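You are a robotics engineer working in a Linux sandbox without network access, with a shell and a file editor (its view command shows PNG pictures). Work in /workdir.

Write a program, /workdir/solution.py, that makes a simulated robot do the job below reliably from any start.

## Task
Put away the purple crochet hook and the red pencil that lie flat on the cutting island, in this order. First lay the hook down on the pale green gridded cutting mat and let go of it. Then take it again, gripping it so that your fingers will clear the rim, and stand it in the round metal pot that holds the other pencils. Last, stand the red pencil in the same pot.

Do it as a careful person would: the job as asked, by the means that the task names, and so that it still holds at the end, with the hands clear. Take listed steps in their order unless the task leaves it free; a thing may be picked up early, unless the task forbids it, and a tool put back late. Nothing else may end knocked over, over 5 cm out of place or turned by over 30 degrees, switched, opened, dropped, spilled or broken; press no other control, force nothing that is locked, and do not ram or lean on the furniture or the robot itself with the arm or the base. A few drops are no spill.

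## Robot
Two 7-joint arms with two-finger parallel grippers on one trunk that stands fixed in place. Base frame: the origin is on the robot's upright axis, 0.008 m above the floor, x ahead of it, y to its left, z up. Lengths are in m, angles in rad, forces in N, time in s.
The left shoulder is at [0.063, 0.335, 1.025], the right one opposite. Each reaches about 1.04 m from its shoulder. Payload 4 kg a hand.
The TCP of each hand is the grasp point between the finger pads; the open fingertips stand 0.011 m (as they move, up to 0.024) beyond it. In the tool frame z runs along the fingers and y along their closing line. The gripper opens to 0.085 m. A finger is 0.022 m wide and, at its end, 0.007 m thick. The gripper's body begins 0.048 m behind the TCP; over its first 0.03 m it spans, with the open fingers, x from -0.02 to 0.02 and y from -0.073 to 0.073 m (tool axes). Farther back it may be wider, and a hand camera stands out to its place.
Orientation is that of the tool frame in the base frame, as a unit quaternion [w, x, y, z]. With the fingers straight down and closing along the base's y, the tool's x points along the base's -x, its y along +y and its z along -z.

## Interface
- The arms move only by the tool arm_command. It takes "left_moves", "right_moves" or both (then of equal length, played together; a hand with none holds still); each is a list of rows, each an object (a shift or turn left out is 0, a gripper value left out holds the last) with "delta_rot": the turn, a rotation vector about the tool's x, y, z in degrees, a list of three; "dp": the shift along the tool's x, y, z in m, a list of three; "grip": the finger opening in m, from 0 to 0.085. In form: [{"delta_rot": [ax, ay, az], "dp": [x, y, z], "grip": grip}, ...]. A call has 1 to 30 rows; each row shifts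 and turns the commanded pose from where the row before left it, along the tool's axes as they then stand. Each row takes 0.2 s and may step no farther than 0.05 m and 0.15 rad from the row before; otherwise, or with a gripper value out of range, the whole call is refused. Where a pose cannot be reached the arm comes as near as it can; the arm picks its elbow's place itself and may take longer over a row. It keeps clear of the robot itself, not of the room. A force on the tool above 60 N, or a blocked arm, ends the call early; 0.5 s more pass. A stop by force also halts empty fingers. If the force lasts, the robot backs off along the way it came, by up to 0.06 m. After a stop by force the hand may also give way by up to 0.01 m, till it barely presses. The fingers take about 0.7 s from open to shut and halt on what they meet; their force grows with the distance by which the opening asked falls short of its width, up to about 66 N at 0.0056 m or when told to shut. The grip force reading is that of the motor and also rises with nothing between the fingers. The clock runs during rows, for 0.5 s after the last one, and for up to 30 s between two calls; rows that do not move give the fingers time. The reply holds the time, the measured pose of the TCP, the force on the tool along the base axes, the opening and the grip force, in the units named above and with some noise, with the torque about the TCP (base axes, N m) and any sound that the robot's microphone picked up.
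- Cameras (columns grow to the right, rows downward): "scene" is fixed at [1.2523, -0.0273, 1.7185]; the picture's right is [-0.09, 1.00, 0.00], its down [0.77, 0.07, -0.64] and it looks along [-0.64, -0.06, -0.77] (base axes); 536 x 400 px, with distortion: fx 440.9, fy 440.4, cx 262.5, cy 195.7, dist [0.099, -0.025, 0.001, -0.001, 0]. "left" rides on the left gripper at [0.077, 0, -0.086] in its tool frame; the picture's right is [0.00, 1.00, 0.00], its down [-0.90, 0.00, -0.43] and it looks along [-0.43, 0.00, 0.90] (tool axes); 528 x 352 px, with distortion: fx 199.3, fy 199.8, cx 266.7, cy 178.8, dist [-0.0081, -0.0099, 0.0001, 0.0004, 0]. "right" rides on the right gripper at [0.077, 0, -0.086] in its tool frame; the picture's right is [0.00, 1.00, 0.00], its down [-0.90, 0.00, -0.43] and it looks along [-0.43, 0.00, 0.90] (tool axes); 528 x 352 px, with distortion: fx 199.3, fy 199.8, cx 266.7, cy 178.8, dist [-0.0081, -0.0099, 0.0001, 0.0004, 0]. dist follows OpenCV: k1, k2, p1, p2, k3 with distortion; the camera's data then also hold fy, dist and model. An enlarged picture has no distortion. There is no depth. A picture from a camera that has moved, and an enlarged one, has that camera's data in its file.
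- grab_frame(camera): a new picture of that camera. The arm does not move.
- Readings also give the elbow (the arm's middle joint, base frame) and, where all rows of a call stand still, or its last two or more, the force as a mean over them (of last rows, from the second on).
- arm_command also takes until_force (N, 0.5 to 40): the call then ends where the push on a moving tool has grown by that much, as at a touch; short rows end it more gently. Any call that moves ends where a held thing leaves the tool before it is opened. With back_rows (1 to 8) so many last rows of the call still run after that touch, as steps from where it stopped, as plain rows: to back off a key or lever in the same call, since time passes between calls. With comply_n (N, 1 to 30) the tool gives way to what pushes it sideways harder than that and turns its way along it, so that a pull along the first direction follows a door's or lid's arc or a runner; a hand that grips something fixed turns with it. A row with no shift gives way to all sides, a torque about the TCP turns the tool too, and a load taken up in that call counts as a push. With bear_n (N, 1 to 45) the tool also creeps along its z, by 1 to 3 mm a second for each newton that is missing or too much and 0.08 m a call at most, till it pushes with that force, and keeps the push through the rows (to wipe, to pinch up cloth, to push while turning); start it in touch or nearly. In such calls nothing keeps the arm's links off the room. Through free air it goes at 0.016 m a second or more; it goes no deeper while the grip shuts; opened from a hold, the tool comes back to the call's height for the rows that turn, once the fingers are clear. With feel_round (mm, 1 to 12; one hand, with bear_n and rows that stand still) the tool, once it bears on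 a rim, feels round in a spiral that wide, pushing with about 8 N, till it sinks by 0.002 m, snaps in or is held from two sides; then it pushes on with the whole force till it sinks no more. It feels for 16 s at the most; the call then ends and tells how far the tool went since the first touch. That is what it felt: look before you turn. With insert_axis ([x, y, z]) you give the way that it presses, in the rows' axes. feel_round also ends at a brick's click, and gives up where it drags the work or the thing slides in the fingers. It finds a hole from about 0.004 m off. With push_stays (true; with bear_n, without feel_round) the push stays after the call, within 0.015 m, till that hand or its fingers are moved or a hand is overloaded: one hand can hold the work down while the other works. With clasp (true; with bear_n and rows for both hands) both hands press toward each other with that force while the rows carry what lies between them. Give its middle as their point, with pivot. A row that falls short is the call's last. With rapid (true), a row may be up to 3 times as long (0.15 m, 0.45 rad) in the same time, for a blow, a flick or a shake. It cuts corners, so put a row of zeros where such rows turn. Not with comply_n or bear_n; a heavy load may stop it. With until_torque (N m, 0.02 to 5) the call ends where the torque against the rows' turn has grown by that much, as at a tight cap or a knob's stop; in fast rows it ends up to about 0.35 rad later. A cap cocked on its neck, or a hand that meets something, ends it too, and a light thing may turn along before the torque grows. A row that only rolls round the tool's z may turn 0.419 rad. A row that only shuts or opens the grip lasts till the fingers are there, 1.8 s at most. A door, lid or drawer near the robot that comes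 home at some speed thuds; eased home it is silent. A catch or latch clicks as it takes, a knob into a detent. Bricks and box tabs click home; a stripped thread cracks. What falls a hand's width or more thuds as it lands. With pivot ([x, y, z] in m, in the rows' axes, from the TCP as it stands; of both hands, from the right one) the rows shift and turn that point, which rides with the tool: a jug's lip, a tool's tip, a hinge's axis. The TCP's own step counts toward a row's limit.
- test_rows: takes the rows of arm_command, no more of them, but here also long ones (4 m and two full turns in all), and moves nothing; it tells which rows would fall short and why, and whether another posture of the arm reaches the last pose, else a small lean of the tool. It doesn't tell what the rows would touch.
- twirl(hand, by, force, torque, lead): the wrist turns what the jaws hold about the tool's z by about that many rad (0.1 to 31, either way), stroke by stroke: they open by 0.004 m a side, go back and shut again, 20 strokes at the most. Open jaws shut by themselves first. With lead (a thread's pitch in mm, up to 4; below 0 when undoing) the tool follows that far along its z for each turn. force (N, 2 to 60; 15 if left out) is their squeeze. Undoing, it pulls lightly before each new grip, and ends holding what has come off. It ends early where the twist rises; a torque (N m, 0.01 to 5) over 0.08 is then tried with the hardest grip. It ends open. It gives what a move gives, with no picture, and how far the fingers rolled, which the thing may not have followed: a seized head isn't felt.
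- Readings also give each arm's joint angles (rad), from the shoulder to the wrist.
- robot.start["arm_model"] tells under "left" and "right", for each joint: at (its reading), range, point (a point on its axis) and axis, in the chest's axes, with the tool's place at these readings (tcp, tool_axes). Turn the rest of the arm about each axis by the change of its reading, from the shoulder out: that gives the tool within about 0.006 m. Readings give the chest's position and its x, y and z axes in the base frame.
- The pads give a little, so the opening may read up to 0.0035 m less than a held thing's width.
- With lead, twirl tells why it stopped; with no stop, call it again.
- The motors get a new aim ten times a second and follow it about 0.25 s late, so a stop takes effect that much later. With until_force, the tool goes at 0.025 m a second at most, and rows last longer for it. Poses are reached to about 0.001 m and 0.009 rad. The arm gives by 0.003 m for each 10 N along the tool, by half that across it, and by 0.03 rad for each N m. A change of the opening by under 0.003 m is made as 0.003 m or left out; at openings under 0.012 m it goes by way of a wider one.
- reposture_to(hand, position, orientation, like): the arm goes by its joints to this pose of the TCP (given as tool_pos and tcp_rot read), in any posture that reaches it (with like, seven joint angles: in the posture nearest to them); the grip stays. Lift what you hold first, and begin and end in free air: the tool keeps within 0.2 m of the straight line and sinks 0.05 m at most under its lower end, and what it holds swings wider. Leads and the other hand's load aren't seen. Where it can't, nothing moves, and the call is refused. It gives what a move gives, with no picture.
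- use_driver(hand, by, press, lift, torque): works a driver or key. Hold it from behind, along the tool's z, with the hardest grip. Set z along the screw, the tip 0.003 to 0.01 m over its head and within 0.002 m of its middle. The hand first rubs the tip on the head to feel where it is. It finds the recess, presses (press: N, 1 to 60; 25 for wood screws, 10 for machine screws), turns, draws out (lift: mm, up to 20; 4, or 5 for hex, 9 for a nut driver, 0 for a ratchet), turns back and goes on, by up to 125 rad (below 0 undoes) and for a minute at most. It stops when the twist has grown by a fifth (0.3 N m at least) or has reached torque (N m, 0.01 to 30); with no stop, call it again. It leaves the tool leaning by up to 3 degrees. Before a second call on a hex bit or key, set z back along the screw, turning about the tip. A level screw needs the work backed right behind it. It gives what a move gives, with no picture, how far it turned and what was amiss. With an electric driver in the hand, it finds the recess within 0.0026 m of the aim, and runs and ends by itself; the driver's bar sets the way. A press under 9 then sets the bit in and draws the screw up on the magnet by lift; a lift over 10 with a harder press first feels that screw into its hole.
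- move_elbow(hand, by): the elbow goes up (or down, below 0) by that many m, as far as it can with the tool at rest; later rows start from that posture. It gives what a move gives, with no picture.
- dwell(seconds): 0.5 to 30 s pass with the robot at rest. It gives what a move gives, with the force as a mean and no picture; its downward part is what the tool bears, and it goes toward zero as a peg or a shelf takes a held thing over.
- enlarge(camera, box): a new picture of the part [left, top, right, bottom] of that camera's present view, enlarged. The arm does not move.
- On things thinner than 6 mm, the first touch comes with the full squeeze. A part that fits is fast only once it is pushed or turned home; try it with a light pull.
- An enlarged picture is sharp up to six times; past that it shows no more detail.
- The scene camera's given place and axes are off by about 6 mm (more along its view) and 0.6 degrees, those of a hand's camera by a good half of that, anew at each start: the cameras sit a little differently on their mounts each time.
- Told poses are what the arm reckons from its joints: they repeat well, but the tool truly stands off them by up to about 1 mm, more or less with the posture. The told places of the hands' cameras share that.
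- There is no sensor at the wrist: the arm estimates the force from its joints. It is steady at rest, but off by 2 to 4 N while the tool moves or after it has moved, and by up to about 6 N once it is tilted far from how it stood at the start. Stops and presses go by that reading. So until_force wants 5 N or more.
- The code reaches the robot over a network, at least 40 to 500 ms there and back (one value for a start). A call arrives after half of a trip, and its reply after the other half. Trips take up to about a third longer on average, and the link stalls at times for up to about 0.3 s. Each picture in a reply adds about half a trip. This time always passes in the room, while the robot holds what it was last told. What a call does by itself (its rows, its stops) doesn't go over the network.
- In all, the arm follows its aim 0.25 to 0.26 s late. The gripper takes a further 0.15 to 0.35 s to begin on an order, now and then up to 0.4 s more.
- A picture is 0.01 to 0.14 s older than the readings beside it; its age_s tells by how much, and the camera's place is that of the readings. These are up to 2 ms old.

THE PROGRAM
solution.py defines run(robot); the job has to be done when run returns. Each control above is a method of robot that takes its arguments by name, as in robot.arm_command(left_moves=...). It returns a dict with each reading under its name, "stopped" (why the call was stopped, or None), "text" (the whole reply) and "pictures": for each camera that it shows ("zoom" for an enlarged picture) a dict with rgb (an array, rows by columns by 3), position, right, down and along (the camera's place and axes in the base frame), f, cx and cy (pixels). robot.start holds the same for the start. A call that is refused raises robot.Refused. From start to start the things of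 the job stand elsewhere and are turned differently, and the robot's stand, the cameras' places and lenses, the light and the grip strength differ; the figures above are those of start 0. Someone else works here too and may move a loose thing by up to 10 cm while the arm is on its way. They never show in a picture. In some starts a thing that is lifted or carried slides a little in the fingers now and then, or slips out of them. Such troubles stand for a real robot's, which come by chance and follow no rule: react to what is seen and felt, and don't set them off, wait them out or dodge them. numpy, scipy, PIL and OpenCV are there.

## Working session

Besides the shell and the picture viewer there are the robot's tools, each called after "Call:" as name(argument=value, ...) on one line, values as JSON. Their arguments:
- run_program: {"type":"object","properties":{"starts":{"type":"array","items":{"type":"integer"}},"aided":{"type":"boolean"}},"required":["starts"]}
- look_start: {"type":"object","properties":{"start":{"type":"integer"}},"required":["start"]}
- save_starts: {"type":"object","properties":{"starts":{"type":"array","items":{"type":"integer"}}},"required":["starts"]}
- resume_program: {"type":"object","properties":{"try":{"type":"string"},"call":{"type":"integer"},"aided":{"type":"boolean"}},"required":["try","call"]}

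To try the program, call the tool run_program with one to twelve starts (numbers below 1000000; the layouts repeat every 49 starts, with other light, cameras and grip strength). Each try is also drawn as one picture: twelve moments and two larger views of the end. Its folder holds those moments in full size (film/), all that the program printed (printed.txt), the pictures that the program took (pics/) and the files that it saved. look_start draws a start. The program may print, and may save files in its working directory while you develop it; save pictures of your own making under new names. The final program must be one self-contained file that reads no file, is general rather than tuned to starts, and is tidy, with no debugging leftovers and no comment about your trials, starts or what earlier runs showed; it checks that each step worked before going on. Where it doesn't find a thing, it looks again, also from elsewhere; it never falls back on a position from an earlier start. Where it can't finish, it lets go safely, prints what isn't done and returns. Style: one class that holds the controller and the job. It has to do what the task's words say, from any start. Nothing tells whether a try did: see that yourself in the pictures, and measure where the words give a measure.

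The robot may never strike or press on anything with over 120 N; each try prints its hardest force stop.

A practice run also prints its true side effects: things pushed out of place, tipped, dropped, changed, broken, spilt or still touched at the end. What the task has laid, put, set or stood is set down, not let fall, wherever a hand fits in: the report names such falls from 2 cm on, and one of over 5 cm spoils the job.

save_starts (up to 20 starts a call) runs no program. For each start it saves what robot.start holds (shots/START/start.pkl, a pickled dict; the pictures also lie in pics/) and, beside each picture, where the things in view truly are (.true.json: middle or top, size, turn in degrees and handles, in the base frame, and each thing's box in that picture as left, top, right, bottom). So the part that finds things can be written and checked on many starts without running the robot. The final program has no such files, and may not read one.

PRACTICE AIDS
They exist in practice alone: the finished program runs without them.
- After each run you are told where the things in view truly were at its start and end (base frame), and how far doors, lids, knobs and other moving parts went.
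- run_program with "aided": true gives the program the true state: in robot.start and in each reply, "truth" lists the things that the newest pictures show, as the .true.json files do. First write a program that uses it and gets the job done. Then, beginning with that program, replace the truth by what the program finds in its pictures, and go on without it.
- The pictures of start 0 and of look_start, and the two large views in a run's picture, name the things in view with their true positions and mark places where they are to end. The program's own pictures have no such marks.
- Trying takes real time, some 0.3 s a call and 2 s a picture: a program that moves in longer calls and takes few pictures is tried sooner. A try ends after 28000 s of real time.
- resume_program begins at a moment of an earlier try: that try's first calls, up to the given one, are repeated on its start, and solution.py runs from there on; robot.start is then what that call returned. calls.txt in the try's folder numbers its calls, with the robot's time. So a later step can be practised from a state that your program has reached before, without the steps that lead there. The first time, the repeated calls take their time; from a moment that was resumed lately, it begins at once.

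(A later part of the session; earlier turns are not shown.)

```bash
cd /workdir; cat src/a_head.py src/e_steps.py
```

```text
"""Put away a crochet hook and a red pencil.

The hand cameras survey the island. The hook is laid on the bare cutting mat and
let go. It is taken again near its tip with the hand leaning far over, swung
upright, and set down butt first in a gap between the pencils in the pot, with
the fingers above the rim. The red pencil follows it into the pot. A rod that
lies so that its tip can't be taken is first laid down another way round.
"""
from collections import namedtuple
from contextlib import suppress
from itertools import product

import cv2
import numpy as np
from scipy import ndimage
from scipy.spatial import cKDTree
from scipy.spatial.transform import Rotation

# A rod's length, the length, width and height of its coloured body from the butt on, the width
# of the neck beyond that, and how far from the butt it can be gripped.
Rod = namedtuple("Rod", "length body width height neck reaches")
# A grasp: the hand, the rod, the pinched point in the tool frame, its distance from the butt,
# the turn of the camera's side from the rod's way (0 or pi), and the hand's lean along the rod.
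Grasp = namedtuple("Grasp", "hand name point reach turn pitch")
# A picture in log colour, the pixels that the own gripper doesn't hide, and the camera matrix.
View = namedtuple("View", "image valid matrix")

RODS = {"hook": Rod(0.146, 0.090, 0.012, 0.011, 0.006, (0.014, 0.03, 0.05, 0.072, 0.135)),
        "pencil": Rod(0.160, 0.145, 0.009, 0.008, 0.006, (0.014, 0.04, 0.075, 0.11, 0.141))}
POT_RADIUS, POT_HEIGHT, POT_FLOOR, PENCIL_TOPS = 0.052, 0.120, 0.004, 0.195
MAT_THICKNESS, RIM_MARGIN, PENCIL_LEAN, WORST_SAG = 0.003, 0.006, 0.15, 0.5

HANDS = {"left": 1, "right": -1}
UP = np.array([0.0, 0.0, 1.0])
CAMERA = np.array([0.077, 0.0, -0.086])
UPPER_ARM, FOREARM, WRIST = 0.421, 0.314, 0.309
USUAL_POSTURE = [0.0, 0.0, 0.0, 1.3, 0.0, 1.3, 0.0]
ELBOW_SWIVELS = np.radians([0, -50, 45, 90])[:, None]
FINGERTIP, HALF_FINGER, WIDE_OPEN = 0.024, 0.011, 0.085
EYE_HEIGHT, LONGEST_SPAN = 1.34, 0.729
HOVER, PLAY, PAD_LIFT = 0.035, 0.016, 0.001
STEP_COST, WORST_COST, MOST_STEPS, MOST_TROUBLES = 7.0, 400.0, 60, 18

# The map of the work area in front of the robot.
MAP_CORNER, MAP_SHAPE, CELL = np.array([0.2, -0.7]), (260, 350), 0.004


class Trouble(Exception):
    """A step did not work out. Its weight is how much of the job's patience that uses up."""

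    def __init__(self, reason, weight=1):
        super().__init__(reason)
        self.weight = weight


def way(heading):
    """The level unit vectors of headings."""
    return np.stack([np.cos(heading), np.sin(heading), np.zeros_like(heading, float)], -1)


def bearing(vector):
    return np.arctan2(vector[..., 1], vector[..., 0])


def wrap(angle):
    return (angle + np.pi) % (2 * np.pi) - np.pi


def norm(vector):
    return np.linalg.norm(vector, axis=-1)


def dot(a, b):
    return np.sum(a * b, -1)


def excess(value, start, scale):
    """A cost that sets in where value passes start and is 1 one scale farther on."""
    return np.maximum((value - start) / scale, 0) ** 2


def middle(values):
    """The median along the first axis of the values that are known."""
    return np.ma.median(np.ma.masked_invalid(values), axis=0).filled(np.nan)


def tool_axes(angles):
    """Tool axes, as columns, for heading, pitch and roll. The camera's side faces the heading,
    the fingers swing that way by pitch from straight down, and the hand leans left by roll."""
    heading, pitch, roll = angles[..., 0], angles[..., 1:2], angles[..., 2:]
    ahead, top = way(heading), np.cos(roll) * UP + np.sin(roll) * way(heading + np.pi / 2)
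    x, z = np.cos(pitch) * ahead + np.sin(pitch) * top, np.sin(pitch) * ahead - np.cos(pitch) * top
    return np.stack([x, np.cross(z, x), z], -1)


def tool_pose(tcp, axes):
    """Poses: the place of the TCP followed by heading, pitch and roll."""
    heading = bearing(axes[..., 1]) + np.pi / 2
    pitch = np.arctan2(dot(axes[..., 2], way(heading)), dot(axes[..., 0], way(heading)))
    return np.concatenate([tcp, np.stack([heading, pitch, np.arcsin(axes[..., 2, 1])], -1)], -1)


def camera_pose(eye, heading, pitch):
    """The pose that puts a hand's camera at a place."""
    angles = np.array([heading, pitch, 0.0])
    return np.r_[eye - tool_axes(angles) @ CAMERA, angles]


def raised(poses, height):
    return poses + np.array([0, 0, height, 0, 0, 0])


def tipping(heading, angle):
    """Rotation matrices that tip what is upright by an angle toward a heading."""
    turns = np.asarray(angle)[..., None] * way(heading + np.pi / 2)
    return Rotation.from_rotvec(turns.reshape(-1, 3)).as_matrix().reshape(*turns.shape, 3)


def rod_in_hand(grasp):
    """The butt and the direction of a held rod in the tool frame."""
    axis = np.cos(grasp.turn) * np.array([np.cos(grasp.pitch), 0, np.sin(grasp.pitch)])
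    return grasp.point - grasp.reach * axis, axis


def thickness(grasp):
    rod = RODS[grasp.name]
    return rod.width if grasp.reach < rod.body else rod.neck


def along_rod(place, distances):
    """Points on a rod whose place is its butt followed by its heading and its slope."""
    ahead = np.cos(place[4]) * way(place[3]) + np.sin(place[4]) * UP
    return place[:3] + np.asarray(distances)[..., None] * ahead


def project(matrix, points):
    seen = points @ matrix[:, :3].T + matrix[:, 3]
    return seen[..., :2] / np.maximum(seen[..., 2:], 1e-6)


def sample(image, pixels):
    """The values of an image at a two-dimensional array of pixels; zero outside it."""
    pixels = np.clip(pixels, -9, 9999).astype(np.float32)
    return cv2.remap(image, pixels[..., 0], pixels[..., 1], cv2.INTER_LINEAR)


def disc(radius):
    return cv2.getStructuringElement(cv2.MORPH_ELLIPSE, (2 * radius + 1, 2 * radius + 1))


def hand_spheres(opening):
    """Spheres (x, y, z, radius) in the tool frame that fill out the gripper and the wrist."""
    back = np.sqrt(0.0572 ** 2 - (opening / 2 - 0.005) ** 2) - 0.0572
    pad, spheres = opening / 2, []
    joint, knuckle = np.array([pad + 0.026, back - 0.028]), np.array([0.054 + 0.1 * opening, 1.5 * back - 0.064])
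    for side, face in product((-1, 1), (-1, 1)):
        spheres += [(face * 0.007, side * (pad + 0.0035), back + 0.020, 0.0045),
                    (face * 0.005, side * (pad + 0.007), back + 0.010, 0.0075),
                    (face * 0.005, side * (pad + 0.007), back - 0.003, 0.0075),
                    (face * 0.006, side * joint[0], joint[1], 0.008)]
        spheres += [(face * 0.012, side * ((pad + 0.009) * (1 - t) + 0.013 * t),
                     (back - 0.019) * (1 - t) - 0.077 * t, 0.008) for t in (0, 0.3, 0.6)]
    for side in (-1, 1):
        spheres += [(0, side * y, z, 0.013) for y, z in ((joint + knuckle) / 2, knuckle, (0.04, -0.08))]
        spheres += [(0, side * 0.014, -0.088, 0.028), (0.06, side * 0.024, -0.16, 0.026)]
    spheres += [(0, 0, -0.11, 0.039), (0, 0, -0.135, 0.04), (-0.043, 0, -0.097, 0.019), (-0.043, 0, -0.116, 0.019),
                (0.084, 0, -0.10, 0.024), (0.055, 0, -0.112, 0.014), (0, 0, -WRIST, 0.058)]
    spheres += [(0, 0, z, 0.046) for z in (-0.165, -0.2, -0.235, -0.27)]
    return np.array(spheres)



    # ------------------------------------------------------------------ looking round

    def survey(self):
        """Look over the whole island with both hands, from other places each time."""
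        if self.field is None:
            self.follow({hand: raised(self.pose(hand), max(EYE_HEIGHT - 0.11 - self.pose(hand)[2], 0))
                         for hand in HANDS})
        stations = [(0.43, 0.24), (0.55, 0.28), (0.67, 0.24), (0.63, 0.10), (0.47, 0.09), (0.36, 0.14)]
        if self.top is not None:
            stations = list(stations + self.random.uniform([-0.03, 0], [0.01, 0.06], (len(stations), 2)))
        shots = {hand: [] for hand in HANDS}
        for hand in HANDS:
            if self.field is not None:
                self.park(hand)
            self.grip(hand, WIDE_OPEN)
        for pair in zip(stations, stations[::-1]):
            stopped = self.follow({hand: camera_pose(np.array([x, side * y, EYE_HEIGHT]), 0, x)
                                   for (hand, side), (x, y) in zip(HANDS.items(), pair)})
            if stopped:
                raise Trouble(stopped)
            for hand in HANDS:
                shots[hand].append(self.snap(hand, [64, 0, 464, 267]))
        for hand in HANDS:
            if not self.mount[hand].any():
                self.calibrate(hand, shots[hand])
        self.map_island({hand: [self.view(hand, *shot) for shot in series] for hand, series in shots.items()})

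    def map_island(self, views):
        """Set the maps and find the pot and the rods, from each hand's views."""
        mosaic, plain = self.map_surfaces(views, self.map_heights(views))
        views = views["left"] + views["right"]
        self.pot = self.find_pot(views)
        if self.pot is None:
            raise Trouble("the pot was not found")
        cells = self.level_grid(MAP_CORNER, MAP_SHAPE, CELL, self.top)
        self.relief[(norm(cells - self.pot) < POT_RADIUS + 0.025) & (self.relief > 0.07)] = 0
        self.relief[norm(cells - self.pot) < POT_RADIUS + 0.008] = 0
        self.lying = {name: self.find_rod(name, views) for name in set(RODS) - self.standing}
        self.lying = {name: place for name, place in self.lying.items() if place is not None}
        self.map_free_top(plain & (norm(cells - self.pot) > POT_RADIUS + 0.02))
        self.tidy_relief(mosaic)
        self.map_gaps()
        self.pencils, self.inspected = [], False
        self.set_stems([])

    def set_stems(self, stems):
        """Note what stands in the pot. Where nothing is known, there may be pencils all round."""
        ring = way(np.radians(np.arange(0, 360, 10)))
        stems = stems or zip(self.pot + 0.024 * ring, self.pot + POT_RADIUS * ring + PENCIL_TOPS * UP)
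        self.stems = cKDTree(np.vstack([np.linspace(foot, top, 80) for foot, top in stems]))

    def look_round(self, place, half, bottom, top):
        """Views of a block round a place from four sides above it, by the nearer hand."""
        hand = self.held.hand if self.held else min(HANDS, key=lambda h: norm(place[:3] - self.shoulders[h]))
        heading, views = bearing(place[:3] - self.shoulders[hand]), []
        far = norm(place[:2] - self.shoulders[hand][:2])
        back, pitch = max(far - 0.7, 0), 0.6 + 1.5 * max(far - 0.7, 0)
        for ahead, left in ((-0.1, 0), (-0.05, 0.06), (0, 0), (-0.05, -0.06)):
            eye = np.r_[place[:2], EYE_HEIGHT] + (ahead - back) * way(heading) + left * way(heading + np.pi / 2)
            pose = self.within_reach(hand, camera_pose(eye, heading, pitch))
            if views:
                self.go(hand, pose, 0.03)
            else:
                self.travel(hand, pose)
                if not self.held:
                    self.grip(hand, WIDE_OPEN)
            views.append(self.look_at(hand, self.block(place, half, self.top + bottom, self.top + top)))
        return views

    def glimpse_pot(self):
        """Where the scene camera sees the pot; not a number if it doesn't."""
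        rim = self.top + POT_HEIGHT
        pot = self.find_pot([self.look_at("scene", self.block(self.pot, 0.16, rim, rim))], self.pot)
        return np.full(3, np.nan) if pot is None else pot

    def inspect_pot(self):
        """Find the pot's place exactly, its pencils, and which of the rods stand in it."""
        self.glimpse = self.glimpse_pot()
        for half in (0.062, 0.17, 0.062):
            views = self.look_round(self.pot, half, POT_HEIGHT - 0.02, POT_HEIGHT + 0.05)
            pot = self.find_pot(views, self.pot)
            if pot is None:
                continue
            moved, self.pot = norm(pot - self.pot) > 0.015, pot
            if moved:
                self.pencils = []
            elif half < 0.1:
                rods = {name: self.find_standing(name, views) for name in RODS
                        if name not in self.lying and not (self.held and self.held.name == name)}
                self.standing = {name for name in rods if rods[name]}
                self.pencils += self.find_pencils(views) + self.find_shafts(views)
                self.set_stems(self.pencils + [rods[name] for name in self.standing])
                self.inspected = True
                return
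        self.pot = None
        raise Trouble("the pot is no longer where it was")

    def locate(self, name):
        """Look for a rod round where it was last, then in the pot, then all over the island."""
        place = self.last_seen.pop(name, None)
        if place is not None:
            place = self.find_rod(name, self.look_round(place, 0.2, 0, 0.03), place)
        if place is not None and norm(along_rod(place, RODS[name].length / 2)[:2] - self.pot[:2]) > POT_RADIUS:
            self.lying[name] = place
            return
        self.inspect_pot()
        if name not in self.standing:
            self.survey()
            if name not in self.lying:
                raise Trouble(f"the {name} was not found", weight=4)

    def lose(self, name, near):
        """Forget where a rod is, except roughly."""
        self.lying.pop(name, None)
        self.held, self.last_seen[name] = None, near[:3]

    # ------------------------------------------------------------------ the steps

    def hover(self, hand, pose, *heights):
        return self.within_reach(hand, np.array([raised(pose, height) for height in heights]))

    def check_hold(self):
        if self.opening(self.held.hand) < 0.003:
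            raise Trouble(f"the {self.held.name} has slipped out")

    def feel_top(self, hand):
        """Correct the height of the top, and of all that is on it, by fingertips that rest on the ground."""
        tcp, axes = self.frame(hand)
        shift = tcp[2] - np.abs(axes[2]) @ [HALF_FINGER, self.opening(hand) / 2 + 0.007, FINGERTIP] - self.ground(tcp)
        if -0.012 < shift < 0.007:
            self.felt.append(self.top + shift)
            shift = np.median(self.felt) - self.top
            self.top += shift
            for places in (self.pot, self.spots, *self.lying.values()):
                places[..., 2] += shift

    def confirm(self, hand, name):
        """Make sure from a hovering hand that a rod lies about where it should, and note just where."""
        rod, place = RODS[name], self.lying[name]
        ends = along_rod(place, [-0.03, rod.length + 0.02])
        view = self.look_at(hand, np.vstack([self.block(end, 0.025, end[2], end[2]) for end in ends]))
        fit = self.fit_rod(name, self.without_pot(view), np.r_[along_rod(place, rod.body / 2), place[3:]])
        seen = fit and np.r_[along_rod(fit[0], -rod.body / 2), fit[0][3:]]
        self.debug = fit and (seen, fit[1], fit[2])
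        if not fit or fit[1] < 0.45 or norm(seen[:2] - place[:2]) > 0.012 or abs(seen[3] - place[3]) > 0.1:
            self.lose(name, ends.mean(0))
            raise Trouble(f"the {name} is not where it was expected")
        self.lying[name] = seen
        return seen

    def pick(self, name):
        """Grip a rod that lies flat and lift it a little."""
        grasp, roll = self.choose_grasp(name)
        hand, planned = grasp.hand, self.poses_at(grasp, self.lying[name], roll)
        self.travel(hand, self.hover(hand, planned, HOVER)[0], thickness(grasp) + PLAY)
        self.missed.append((hand, planned))
        place = self.confirm(hand, name)
        goal = self.poses_at(grasp, place, roll)
        self.lose(name, along_rod(place, RODS[name].length / 2))
        self.go(hand, self.hover(hand, goal, HOVER - 0.01, 0.011), 0.01)
        if self.touch(hand, goal[2], 0.015 if place[4] == 0 else 0.003):
            self.feel_top(hand)
            self.go(hand, raised(self.pose(hand), PAD_LIFT - 0.8 * PLAY * abs(np.sin(roll))))
        if self.pose(hand)[2] > goal[2] + 0.008:
            raise Trouble(f"something keeps the hand from the {name}")
        self.grip(hand, 0)
        if not 0.003 < self.opening(hand) < RODS[name].width + 0.003:
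            raise Trouble(f"the grip missed the {name}")
        self.held = self.taken = grasp
        self.missed.pop()
        self.go(hand, self.hover(hand, self.pose(hand), HOVER), 0.01)

    def lay(self, spot, roll):
        """Lay the held rod down at a spot and let go of it."""
        hand, name, goal = self.held.hand, self.held.name, self.poses_at(self.taken, spot, roll)
        self.travel(hand, self.hover(hand, goal, HOVER)[0])
        self.check_hold()
        self.go(hand, self.hover(hand, goal, HOVER - 0.01, 0.012), 0.01)
        if not self.touch(hand, goal[2], 0.010):
            raise Trouble(f"there is nothing to lay the {name} on")
        self.go(hand, raised(self.pose(hand), PAD_LIFT + PLAY / 2 * abs(np.sin(roll))))
        self.grip(hand, self.opening(hand) + PLAY)
        self.held, self.lying[name] = None, spot
        self.laid.add(name)
        self.go(hand, self.hover(hand, self.pose(hand), HOVER), 0.01)
        self.confirm(hand, name)

    def stand(self, path):
        """Lead the held rod into the pot, set it down and let go of it."""
        hand, name = self.held.hand, self.held.name
        self.travel(hand, path[0])
        if norm(self.glimpse_pot() - self.glimpse) > 0.015:
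            self.inspected = False
            raise Trouble("the pot has been moved")
        seen = self.measure_hold()
        self.check_hold()
        if seen is None:
            return self.put_down(False)
        if abs(seen.pitch - self.held.pitch) > 0.05:
            self.held = seen
            raise Trouble(f"the {name} has turned in the fingers")
        self.missed.append((hand, path[-1]))
        self.inspected = False
        try:
            self.go(hand, np.vstack([path[:-4], raised(path[-1], 0.02)]), 0.005, until_force=10)
            if self.touch(hand, path[-1, 2], 0.004):
                self.go(hand, raised(self.pose(hand), 2 * PAD_LIFT))
            if self.pose(hand)[2] > path[-1, 2] + 0.014:
                raise Trouble(f"something keeps the {name} from the floor of the pot")
            self.grip(hand, self.opening(hand) + PLAY / 2)
            self.lose(name, self.pot)
            self.missed.pop()
        finally:
            passed = 1 + np.sum(path[1:, 2] > self.pose(hand)[2] + 0.005)
            self.follow({hand: path[:passed][::-1]}, 0.008)

    def put_down(self, into_pot):
        """Take the held rod into the pot, or else to the spot from which it goes there best."""
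        self.check_hold()
        cost, path = self.plan_entry(self.held) if into_pot else (np.inf, None)
        costs, rolls = self.rate_places(self.taken, self.spots, True)
        best = np.argmin(costs + self.outlook)
        if cost < costs[best] + self.outlook[best]:
            self.stand(path)
        else:
            self.lay(self.spots[best], rolls[best])

    def recover(self):
        """After trouble, note a rod that was lost and take low hands up from the top."""
        if self.held and self.opening(self.held.hand) < 0.003:
            self.lose(self.held.name, self.pose(self.held.hand))
        for hand in HANDS:
            pose = self.pose(hand)
            if not self.held and self.opening(hand) < 0.015:
                self.grip(hand, self.opening(hand) + PLAY)
            if self.top and pose[2] < self.top + 0.05:
                self.follow({hand: self.hover(hand, pose, HOVER)}, 0.01)

    def advance(self, name):
        """Take the next step toward having a rod stand in the pot."""
        if self.pot is not None and not self.inspected:
            self.inspect_pot()
        elif self.held:
            self.put_down(self.inspected and self.held.name not in self.awaits_mat)
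        elif self.pot is None:
            self.survey()
        elif name not in self.lying:
            self.locate(name)
        else:
            if name in self.laid and self.mat[self.cells(along_rod(self.lying[name], [0, RODS[name].length]))].all():
                self.awaits_mat.discard(name)
            self.pick(name)

    def attempt(self, step, *arguments):
        """Take a step, and recover if it goes wrong. Returns the weight of the trouble, if any."""
        try:
            step(*arguments)
            return 0
        except (Trouble, self.robot.Refused) as trouble:
            print(trouble)
            with suppress(Trouble, self.robot.Refused):
                self.recover()
            return getattr(trouble, "weight", 1)

    def let_go(self):
        """Set down what is still held."""
        for _ in range(3):
            if self.held:
                self.attempt(self.put_down, False)
        if self.held:
            hand = self.held.hand
            self.attempt(self.touch, hand, self.top, 0)
            self.grip(hand, self.opening(hand) + PLAY)
            self.held = None
            self.attempt(self.recover)

    def put_away(self, name):
        """Work at a rod until it is seen to stand in the pot, or there is no hope left of that."""
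        troubles = 0
        for _ in range(MOST_STEPS):
            troubles += self.attempt(self.advance, name)
            if name in self.standing or troubles >= MOST_TROUBLES:
                break
        self.let_go()

    def run(self):
        for name in RODS:
            self.put_away(name)
        if self.field is not None:
            for hand in HANDS:
                self.attempt(self.park, hand)
        for name in self.awaits_mat:
            print(f"Not done: the {name} was not laid on the cutting mat.")
        for name in sorted(set(RODS) - self.standing):
            print(f"Not done: the {name} does not stand in the pot.")


def run(robot):
    Job(robot).run()
```

```bash
cd /workdir; cat src/d_plan.py; sed -n 305,474p src/c_see.py
```

```text
    # ------------------------------------------------------------------ planning

    def map_gaps(self, without=None):
        """Set the field of distances from what lies on the island, leaving one rod out."""
        relief = self.relief.copy()
        for name, place in self.lying.items():
            line = along_rod(place, np.arange(0, RODS[name].length, 0.001))[:, None]
            strip = line + np.arange(-0.024, 0.025, 0.002)[:, None] * way(place[3] + np.pi / 2)
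            if name != without:
                np.maximum.at(relief, self.cells(strip[:, 11:14]), strip[:, 11:14, 2] - self.top + 0.005)
            elif line[..., 2].min() > self.top + 0.02:
                np.minimum.at(relief, self.cells(strip), strip[..., 2] - self.top - 0.014)
        heights = np.arange(0, 0.2, CELL)[:, None, None]
        self.field = (ndimage.distance_transform_edt(heights >= relief) * CELL).astype(np.float32)

    def gaps(self, points, entering=False):
        """The distances of points from the pot and from other things. The room in and over the pot,
        as far as its pencils stick out, counts as free only for a hand that is entering."""
        height = points[..., 2] - self.top
        level = np.clip(np.rint(height / CELL), 0, len(self.field) - 1).astype(int)
        gaps = self.field[(level, *self.cells(points))] + np.maximum(height - level * CELL, 0)
        if self.pot is None:
            return gaps
        out, over = norm(points[..., :2] - self.pot[:2]) - POT_RADIUS, np.maximum(height - POT_HEIGHT, 0)
        if entering:
            return np.minimum(gaps, np.hypot(out, over) - RIM_MARGIN)
        return np.minimum(gaps, np.maximum(out - PENCIL_LEAN * over, height - PENCIL_TOPS))

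    @staticmethod
    def spheres(opening, grasp=None):
        """The spheres that fill out a hand and the rod in it."""
        if grasp is None:
            return hand_spheres(opening)
        (butt, axis), rod = rod_in_hand(grasp), RODS[grasp.name]
        along = np.linspace(0.004, rod.length - 0.002, 20)
        radii = np.where(along < rod.body, rod.width, rod.neck) / 2
        return np.vstack([hand_spheres(opening), np.c_[butt + along[:, None] * axis, radii]])

    def cost(self, hand, poses, spheres, room=0.012, least=0.0, floor=-1.0, entering=False):
        """How bad poses are for nearing the arm's limits, or for leaving less than room (or, far worse,
        less than least) between the arm and other things or a level floor that high over the top."""
        axes, span = tool_axes(poses[..., 3:]), self.span(hand, poses)
        length = norm(span)
        unit = span / length[..., None]
        along = np.minimum((length ** 2 + UPPER_ARM ** 2 - FOREARM ** 2) / (2 * length), UPPER_ARM)[..., None]
        left = np.sqrt(UPPER_ARM ** 2 - along ** 2) * way(bearing(span) + np.pi / 2)
        forearms = ((along * unit - span)[..., None, :] + np.cos(ELBOW_SWIVELS) * np.cross(unit, left)[..., None, :]
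                    + HANDS[hand] * np.sin(ELBOW_SWIVELS) * left[..., None, :])
        bend = np.arccos(np.clip(-dot(forearms[..., 0, :], axes[..., 2]) / norm(forearms[..., 0, :]), -1, 1))
        twist = np.abs(wrap(poses[..., 3] - bearing(span)))
        costs = (excess(length, 0.69, 0.02) + excess(length, LONGEST_SPAN, 0.0004) + excess(-length, -0.38, 0.03)
                 + excess(bend, 1.75, 0.07) + excess(twist, 2.35, 0.12) + (twist / np.pi) ** 2
                 + excess(-norm(span[..., :2]), -0.25, 0.03))
        for side, pose in self.missed:
            apart = norm(poses[..., :3] - pose[:3]) + 0.15 * norm(wrap(poses[..., 3:] - pose[3:]))
            costs = costs + (side == hand) * excess(-apart, -0.08, 0.02)
        fit, shares = costs < WORST_COST, np.array([0.25, 0.5, 0.75, 1.0])
        centres = [poses[fit][:, None, :3] + spheres[:, :3] @ axes[fit].transpose(0, 2, 1)]
        centres += [self.shoulders[hand] + span[fit][:, None] + share * forearms[fit] for share in shares]
        centres = np.concatenate(centres, 1)
        radii = np.r_[spheres[:, 3], np.repeat(0.05 + 0.015 * shares, len(ELBOW_SWIVELS))]
        gaps = np.minimum(self.gaps(centres, entering), centres[..., 2] - self.top - floor) - radii
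        gap = np.ones(costs.shape)
        gap[fit] = gaps.min(1, initial=1)
        return costs + excess(-gap, -room, room / 3) + excess(-gap, -least, 0.001)

    def carrying_cost(self, grasp, poses):
        """How bad poses are for having a rod high up, off the open top, or where its free end would
        sweep something along if it sagged."""
        butt, axis = rod_in_hand(grasp)
        rod = np.linspace(butt, butt + RODS[grasp.name].length * axis, 9) @ tool_axes(poses[..., 3:]).swapaxes(-1, -2)
        sagged = poses[..., None, :3] + rod - WORST_SAG * norm(rod[..., :2])[..., None] * UP
        centre = poses[..., :3] + rod.mean(-2)
        fall = np.minimum(centre[..., 2] - self.top, 0.18)
        return (excess(self.astray[self.cells(centre)] + 0.15 * fall, 0, 0.02) + (fall / 0.08) ** 2
                + excess(-self.gaps(sagged).min(-1), -0.02, 0.003))

    def plan_route(self, hand, goal, boldness):
        """The poses of a smooth route to a goal that keeps well clear of things."""
        ends = np.array([self.pose(hand), self.unwound(hand, goal)])
        held = self.held if self.held and self.held.hand == hand else None
        spheres = self.spheres(self.opening(hand), held)
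        t = (1 - np.cos(np.linspace(0, np.pi, 32)))[:, None] / 2
        blend = np.hstack([(1 - t) ** 3, 3 * t * (1 - t) ** 2, 3 * t ** 2 * (1 - t), t ** 3])
        distance = min(norm(ends[1] - ends[0]), 0.3)
        mean = raised(np.array([[0.8, 0.2], [0.2, 0.8]]) @ ends, distance / 4)
        spread = np.array([0.3, 0.3, 0.3, 1.5, 1.2, 0.5]) * distance * boldness
        for _ in range(7):
            pulls = mean + spread * self.random.normal(size=(120, 2, 6)) * np.sign(np.arange(120))[:, None, None]
            routes = self.within_reach(hand, blend[:, ::3] @ ends + blend[:, 1:3] @ pulls)
            moves = np.diff(routes, axis=1)
            lengths = norm(moves[..., :3]) + 0.1 * norm(moves[..., 3:])
            least = np.minimum(0.35 * norm(routes[:, 1:, None, :3] - ends[:, :3]).min(-1), 0.02)
            costs = self.cost(hand, routes[:, 1:], spheres, room=0.045, least=least, floor=0.012)
            costs += (routes[:, 1:, 5] / 0.3) ** 2
            if held:
                costs = 2 * costs + self.carrying_cost(held, routes[:, 1:])
            order = np.argsort(dot(lengths, costs + 4))
            mean, spread = pulls[order[:12]].mean(0), 0.7 * pulls[order[:12]].std(0) + 0.3 * spread
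        route = routes[order[0]]
        costs = self.cost(hand, route, spheres)
        if costs.max() > max(costs[0], costs[-1]) + 30:
            self.missed.append((hand, goal))
            raise Trouble(f"the {hand} hand has no clear route")
        return route[1:]

    def plan_entry(self, grasp):
        """The cost and the poses of the best way to stand a rod, butt down, in a gap between the pencils."""
        if grasp.reach < POT_HEIGHT or grasp.pitch < 0.5 or not grasp.turn:
            return np.inf, None
        hand, turns = grasp.hand, np.radians(np.arange(0, 360, 10))
        gap, lean, heading = (a.ravel() for a in np.meshgrid(turns, [0.15, 0.19, 0.23, 0.27], turns))
        floor = np.r_[self.pot[:2], self.top + POT_FLOOR]
        upright = tool_axes(np.c_[heading, np.tile([grasp.pitch - np.pi / 2, 0], (len(heading), 1))])
        homeward, spheres = bearing(self.shoulders[hand] - floor), self.spheres(thickness(grasp) + PLAY / 2)
        butt = rod_in_hand(grasp)[0]

        def poses(which, slant, out):
            axes = tipping(homeward, slant * out) @ tipping(gap[which], lean[which] * (1 - out)) @ upright[which]
            foot = floor + 0.008 * (1 - out) * way(gap[which]) + out * (PENCIL_TOPS + 0.02) * UP
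            return tool_pose(foot - axes @ butt, axes)

        def rate(stances):
            tcp, axes = stances[..., None, :3], tool_axes(stances[..., 3:]).swapaxes(-1, -2)
            rod_gap = self.stems.query(tcp + np.linspace(butt, grasp.point, 10) @ axes)[0].min(-1)
            hand_gaps = self.stems.query(tcp + spheres[:, :3] @ axes, distance_upper_bound=0.08)[0] - spheres[:, 3]
            return (self.cost(hand, stances, spheres, entering=True) + excess(-rod_gap, -0.02, 0.0025)
                    + excess(-hand_gaps.min(-1), -0.019, 0.0015))

        resting = floor + 0.045 * way(gap) + (POT_HEIGHT + 0.01) * UP
        costs = excess(-self.stems.query(resting)[0], -0.03, 0.007) + excess(-lean, -0.27, 0.1)
        if self.held:
            costs += 0.5 * np.abs(self.unwound(hand, poses(slice(None), 0, 1))[:, 3] - self.pose(hand)[3])
        best = np.argsort(costs + rate(poses(slice(None), 0, 0)))[:60]
        paths = np.stack([np.stack([poses(best, slant, out) for out in np.linspace(1, 0, 15) ** 1.5], 1)
                          for slant in (0, 0.2, 0.4)])
        along = rate(paths)
        costs = costs[best] + along.max(-1) + along.mean(-1)
        return costs.min(), paths[np.unravel_index(np.argmin(costs), costs.shape)]

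    @staticmethod
    def grasps(name):
        """The ways to grip a rod that lies flat, with the fingertips just off the ground, in which
        the hand doesn't hide the rod from its camera on the way down."""
        rod, found = RODS[name], []
        pitches = np.radians([-25, -12, 0, 10, 20, 30, 40, 50, 60])
        for hand, reach, turn, pitch in product(HANDS, rod.reaches, (0, np.pi), pitches):
            ahead, up = np.array([np.cos(pitch), 0, np.sin(pitch)]), np.array([np.sin(pitch), 0, -np.cos(pitch)])
            corner = np.array([-HALF_FINGER * np.clip(pitch / 0.3, -1, 1), 0, FINGERTIP])
            low = HALF_FINGER * abs(np.sin(pitch)) + FINGERTIP * np.cos(pitch) + PAD_LIFT
            point = (corner @ ahead) * ahead + (rod.height / 2 - low) * up
            sight = point + np.cos(turn) * (rod.body / 2 - reach) * ahead - HOVER * up - CAMERA
            if np.arctan2(-sight[0], sight[2]) < 0.96:
                found.append(Grasp(hand, name, point, reach, turn, pitch))
        return found

    @staticmethod
    def poses_at(grasp, places, rolls):
        """The poses in which a grasp has its rod at places, each a butt, a heading and a slope."""
        pitch = grasp.pitch + places[..., 4] * np.cos(grasp.turn)
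        angles = np.stack(np.broadcast_arrays(places[..., 3] + grasp.turn, pitch, rolls), -1)
        return np.concatenate([places[..., :3] - tool_axes(angles) @ rod_in_hand(grasp)[0], angles], -1)

    def rate_places(self, grasp, places, laying):
        """The costs of taking a rod from places, or of laying it there, and the best roll for each."""
        rolls = np.radians([0, -10, 10, -20, 20] if laying else [0, -4, 4, -8, 8])
        poses = self.poses_at(grasp, places[:, None], rolls)
        spheres = self.spheres(thickness(grasp) + PLAY, grasp if laying else None)
        costs = self.cost(grasp.hand, poses, spheres) + excess(np.abs(rolls), 0, 0.15 if laying else 0.04)
        costs += excess(norm(self.span(grasp.hand, raised(poses, HOVER))), LONGEST_SPAN, 0.005)
        costs += excess(np.abs(poses[..., 4] - 0.3), 0.76, 0.02)
        return costs.min(1), rolls[costs.argmin(1)]

    def find_spots(self, name):
        """Places where a rod can lie flat and clear of things, and the cost of each."""
        rod = RODS[name]
        room = sum(ndimage.distance_transform_edt(area) for area in (self.bare, self.free)) * CELL
        centres = MAP_CORNER + CELL * self.random.choice(np.argwhere(room > 0.014), 40000)
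        headings = self.random.uniform(-np.pi, np.pi, len(centres))
        ahead = way(headings)[:, :2]
        lines = centres[:, None] + np.linspace(-0.5, 0.5, 21)[:, None] * rod.length * ahead[:, None]
        least = room[self.cells(lines)].min(1)
        order = np.argsort(-least)[:np.sum(least > 0.014)]
        order = order[np.unique(np.rint(np.c_[centres / 0.05, headings / 0.4][order]), axis=0, return_index=True)[1]]
        heights = self.ground(centres[order]) + rod.height / 2
        places = np.c_[(centres - ahead * rod.length / 2)[order], heights, headings[order], 0 * heights]
        return places, excess(-least[order], -0.035, 0.007)

    def choose_grasp(self, name):
        """The grasp and the roll that lead into the pot at the least cost, by way of the mat where
        that is asked. Also sets the outlook: the cost of going on from each spot."""
        self.map_gaps(name)
        self.spots, crowding = self.find_spots(name)
        grasps = self.grasps(name)
        balance = np.array([((grasp.reach - RODS[name].body / 2) / 0.06) ** 2 + STEP_COST for grasp in grasps])
        take, lay = (np.array([self.rate_places(grasp, self.spots, laying)[0] for grasp in grasps])
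                     for laying in (False, True))
        take += balance[:, None]
        holding = np.array([self.plan_entry(grasp)[0] for grasp in grasps])

        def outlook():
            return crowding + (take + holding[:, None]).min(0)

        holding = np.minimum(holding, (lay + outlook()).min(1, initial=np.inf))
        self.outlook = outlook()
        if name in self.awaits_mat:
            on_mat = self.mat[self.cells(self.spots)]
            holding = (lay + self.outlook)[:, on_mat].min(1, initial=np.inf)
            self.outlook = np.where(on_mat, self.outlook, outlook())
        holding = np.minimum(holding, (lay + self.outlook).min(1, initial=np.inf))
        costs, rolls = np.array([self.rate_places(grasp, self.lying[name][None], False) for grasp in grasps])[..., 0].T
        best = np.argmin(costs + balance + holding)
        self.debug = costs[best], holding[best]
        if costs[best] + holding[best] > WORST_COST:
            raise Trouble(f"there is no safe way to take the {name}")
        return grasps[best], rolls[best]
            colours += inner
        scores = (np.mean(ridges, 0) - 0.3 * norm(np.std(colours, 0))).mean(-1).reshape(feet.shape[:2])
        found = (scores == ndimage.maximum_filter1d(scores.max(1), 13, mode="wrap")[:, None]) & (scores > 0.12)
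        return list(zip(feet[found], (feet + 1.35 * rises)[found]))

    def find_standing(self, name, views):
        """The foot and the top of a rod that stands in the pot, leaning on its rim; or None."""
        rod, steps = RODS[name], np.arange(-0.045, 0.046, 0.005)
        feet = np.array([(x, y, POT_FLOOR) for x, y in product(steps, steps) if np.hypot(x, y) < 0.047])
        rims = (POT_RADIUS - 0.003 - rod.width / 2) * way(np.radians(np.arange(0, 360, 3))) + POT_HEIGHT * UP
        upward = rims[:, None] - feet
        upward /= norm(upward)[..., None]
        along = np.linspace(0.02, rod.length - 0.02, 16)
        points = self.pot + feet[:, None] + along[:, None] * upward[:, :, None]
        scores = []
        for view in views:
            tint = self.tint(cv2.GaussianBlur(view.image, (0, 0), 1.5))
            like = np.clip(self.likeness(name, tint - np.median(tint, (0, 1))) / 0.7, 0, 1)
            seen = sample(like, project(view.matrix, points).reshape(len(rims), -1, 2))
            seen = seen.reshape(points.shape[:3])
            scores.append([seen[..., along < rod.body].mean(-1), seen[..., rod.length - along < rod.body].mean(-1)])
        scores = np.mean(scores, 0).max(0)
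        best = np.unravel_index(np.argmax(scores), scores.shape)
        self.debug = scores[best]
        foot = self.pot + feet[best[1]]
        return (foot, foot + rod.length * upward[best]) if scores[best] > 0.45 else None

    @staticmethod
    def likeness(name, tint):
        """About 1 for the colour of the rod and 0 for a dull one, given the tint over the ground's."""
        red, blue = tint[..., 0], tint[..., 1]
        if name == "hook":
            return np.minimum(red / 0.37, blue / 0.52) - 2 * np.maximum(red - blue - 0.1, 0)
        return red + np.minimum(blue + 0.15, 0) - 2 * np.maximum(blue - 0.3, 0)

    def fit_rod(self, name, view, line):
        """Fit a rod to what a view shows near a line through the middle of its coloured body. Returns
        that line, the share of the body that shows, and a vote for the tip lying ahead; or None."""
        rod, step = RODS[name], 0.0005
        along, across = np.arange(-0.17, 0.17, step), np.arange(-0.018, 0.0181, step)
        inside, span = np.abs(across) < 0.33 * rod.width, round(rod.body / step)
        flanks = [np.abs(across - side * (rod.width / 2 + 0.005)) < 0.002 for side in (-1, 1)]
        for _ in range(3):
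            left = way(line[3] + np.pi / 2)
            image, valid = self.read(view, along_rod(line, along)[:, None] + across[:, None] * left)
            near = valid & (np.abs(along) < rod.body * 0.7)[:, None] & (np.abs(across) > rod.width * 0.7)
            if near.sum() < 200:
                return None
            image = cv2.GaussianBlur(image, (0, 0), 1.2)
            like = self.likeness(name, self.tint(image) - np.median(self.tint(image)[near], 0)) * valid
            known = valid[:, inside].all(1)
            ground = np.minimum(*(like[:, flank].mean(1) for flank in flanks))
            profile = ndimage.gaussian_filter1d(like[:, inside].mean(1) - np.maximum(ground, 0), 2)
            full = np.percentile(profile[np.abs(along) < rod.body / 2], 85)
            if full < 0.35:
                return None
            gain = known * np.clip(profile / full - 0.55, -0.3, 0.3)
            slide = along[np.argmax(ndimage.uniform_filter1d(gain, span) - 0.02 * np.abs(along))]
            hits = (np.abs(along - slide) < rod.body / 2) & (gain > 0)
            if hits.sum() < 40:
                return None
            weight = np.maximum(like[hits] - 0.4 * full, 1e-6) * (np.abs(across) < rod.width)
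            skew, offset = np.polyfit(along[hits] - slide, weight @ across / weight.sum(1), 1)
            line = np.r_[along_rod(line, slide) + offset * left, line[3] + np.arctan(skew), line[4]]
        beyond = np.abs(along - slide) - rod.body / 2
        if np.mean(gain[(beyond > 0.012) & (beyond < 0.035)] > 0) > 0.3:
            return None
        if (weight > 0.15 * full).sum(1).mean() * step > rod.width * 1.6:
            return None
        soft = cv2.blur(image, (3, 5))
        ridge = np.minimum(norm(soft[:, 8:-8] - soft[:, :-16]), norm(soft[:, 8:-8] - soft[:, 16:]))
        ridge = ridge[:, np.abs(across[8:-8]) < 0.003]
        tips = [(beyond > 0.004) & (beyond < 0.7 * (rod.length - rod.body)) & (side * (along - slide) > 0)
                & valid[:, np.abs(across) < 0.007].all(1) for side in (-1, 1)]
        marks = [np.median(ridge[tip], 0).max() if tip.sum() > 5 else 0.12 for tip in tips]
        return line, hits.sum() / span, marks[1] - marks[0]

    def streaks(self, name, view, near):
        """The lines of the streaks of a rod's colour that a view shows on the top."""
        corner, shape = (MAP_CORNER, (693, 933)) if near is None else (near[:2] - 0.3, (400, 400))
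        grid = self.level_grid(corner, shape, 0.0015, self.top + RODS[name].height / 2)
        image, valid = self.read(view, grid)
        if not valid.any():
            return
        tint = self.tint(cv2.GaussianBlur(image, (0, 0), 1))
        labels = ndimage.label(valid & (self.likeness(name, tint - np.median(tint[valid], 0)) > 0.45))[0]
        for label, box in enumerate(ndimage.find_objects(labels), 1):
            points = grid[box][labels[box] == label]
            if 50 < len(points) < 1500:
                spread, axes = np.linalg.eigh(np.cov(points[:, :2].T))
                if spread[1] > 0.008 ** 2 and spread[0] < 0.006 ** 2:
                    centre = points.mean(0)
                    yield np.r_[centre[:2], self.ground(centre) + RODS[name].height / 2, bearing(axes[:, 1]), 0]

    def without_pot(self, view):
        """The view without what the pot hides."""
        ring = self.pot + POT_RADIUS * way(np.radians(np.arange(0, 360, 15)))
        points, valid = np.vstack([ring, ring + POT_HEIGHT * UP]), view.valid.copy()
        if (points @ view.matrix[2, :3] + view.matrix[2, 3]).min() > 0.02:
            cv2.fillPoly(valid, [cv2.convexHull(project(view.matrix, points).astype(np.int32))], 0)
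        return view._replace(valid=valid)

    def find_rod(self, name, views, near=None):
        """Where a rod lies, as the place of its butt followed by its heading and slope; or None."""
        rod, views = RODS[name], [self.without_pot(view) for view in views]
        tries = [(view, line) for view in views for line in self.streaks(name, view, near)]
        for last in (False, False, True):
            fits = [(self.fit_rod(name, view, line), view) for view, line in tries]
            fits = [(*fit, self.eye(view)) for fit, view in fits if fit and fit[1] > 0.5]
            if not fits:
                return None
            lines, shares, votes, eyes = map(np.array, zip(*fits))
            alike = (norm(lines[:, None, :3] - lines[:, :3]) < 0.025) & (
                np.abs(np.sin(lines[:, None, 3] - lines[:, 3])) < 0.2)
            best = np.argmax(alike @ shares + 0.1 * shares)
            kept, turned = alike[best], np.sign(np.cos(lines[:, 3] - lines[best, 3]))
            weights = shares ** 12 * kept / (shares ** 12 @ kept)
            ahead = (weights * turned) @ way(lines[:, 3]) * np.sign((weights * turned) @ votes + 1e-9)
            slope = lines[best, 4] * np.sign(ahead @ way(lines[best, 3]))
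            line = np.r_[weights @ lines[:, :3], bearing(ahead), slope]
            if not last:
                line = self.lift_line(rod, line, lines[kept], eyes[kept])
                tries = [(view, line) for view in views]
        self.debug = kept.sum(), len(fits), shares[kept].max(), (weights * turned) @ votes
        sure = kept.sum() > 1 and shares[kept].max() > 0.6
        return np.r_[along_rod(line, -rod.body / 2), line[3:]] if sure else None

    def lift_line(self, rod, line, sights, eyes):
        """A rod's line, lifted off the ground where its sights from several eyes cross above it."""
        normals = np.array([np.cross(along_rod(sight, 1) - sight[:3], sight[:3] - eye)
                            for sight, eye in zip(sights, eyes)])
        normals /= norm(normals)[:, None]
        free, ends = np.array([way(line[3] + np.pi / 2), UP]), along_rod(line, [-rod.body / 2, rod.body / 2])
        if len(eyes) < 2 or np.linalg.svd(normals @ free.T, compute_uv=False)[1] < 0.1:
            return line
        ends += [np.linalg.lstsq(normals @ free.T, dot(normals, eyes - end), rcond=None)[0] @ free for end in ends]
        lowest = self.ground(ends) + rod.height / 2
        if (ends[:, 2] - lowest).max() < 0.008:
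            return np.r_[line[:2], lowest.max(), line[3], 0]
        ends[:, 2] = np.maximum(ends[:, 2], lowest)
        ahead = ends[1] - ends[0]
        return np.r_[ends.mean(0), bearing(ahead), np.arcsin(ahead[2] / norm(ahead))]

    def measure_hold(self):
        """The grasp of a rod held by its tip, turned in the fingers as far as the hand's camera
        shows its butt to have swung; or None."""
        grasp, (tcp, axes) = self.taken, self.frame(self.taken.hand)
        swings, across = np.arange(0.6, -0.2, -0.004), np.arange(-0.015, 0.0151, 0.001)
        butts = np.array([rod_in_hand(grasp._replace(pitch=grasp.pitch + swing))[0] for swing in swings])
        strip = tcp + (butts[:, None] + across[:, None] * [0, 1, 0]) @ axes.T
        view = self.look_at(grasp.hand, strip.reshape(-1, 3))
        image = cv2.blur(self.read(view, strip)[0], (3, 3))
        colour = np.median(image[swings > 0.5][:, np.abs(across) < 0.003], (0, 1))
        apart = norm(self.tint(image - colour)) + 0.25 * np.abs((image - colour).mean(2))
        like = np.clip(1.5 - apart / 0.25, 0, 1)
        clear = 1 - np.minimum(like[:, :4].mean(1), like[:, -4:].mean(1))
        scores = np.cumsum((like[:, np.abs(across) < 0.006] - 0.5) * clear[:, None], 0).max(1)
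        best = np.argmax(scores - 20 * np.abs(swings))
        self.debug = np.degrees(swings[best]), scores[best] / (best + 1)
        if scores[best] < 0.28 * best or swings[best] > 0.45:
            return None
        return grasp._replace(pitch=grasp.pitch + swings[best])

    @staticmethod
    def eye(view):
        return -np.linalg.solve(view.matrix[:, :3], view.matrix[:, 3])

    def ground(self, point):
        """The height of the surface at a place."""
        return self.top + MAT_THICKNESS * self.mat[self.cells(point)]
```

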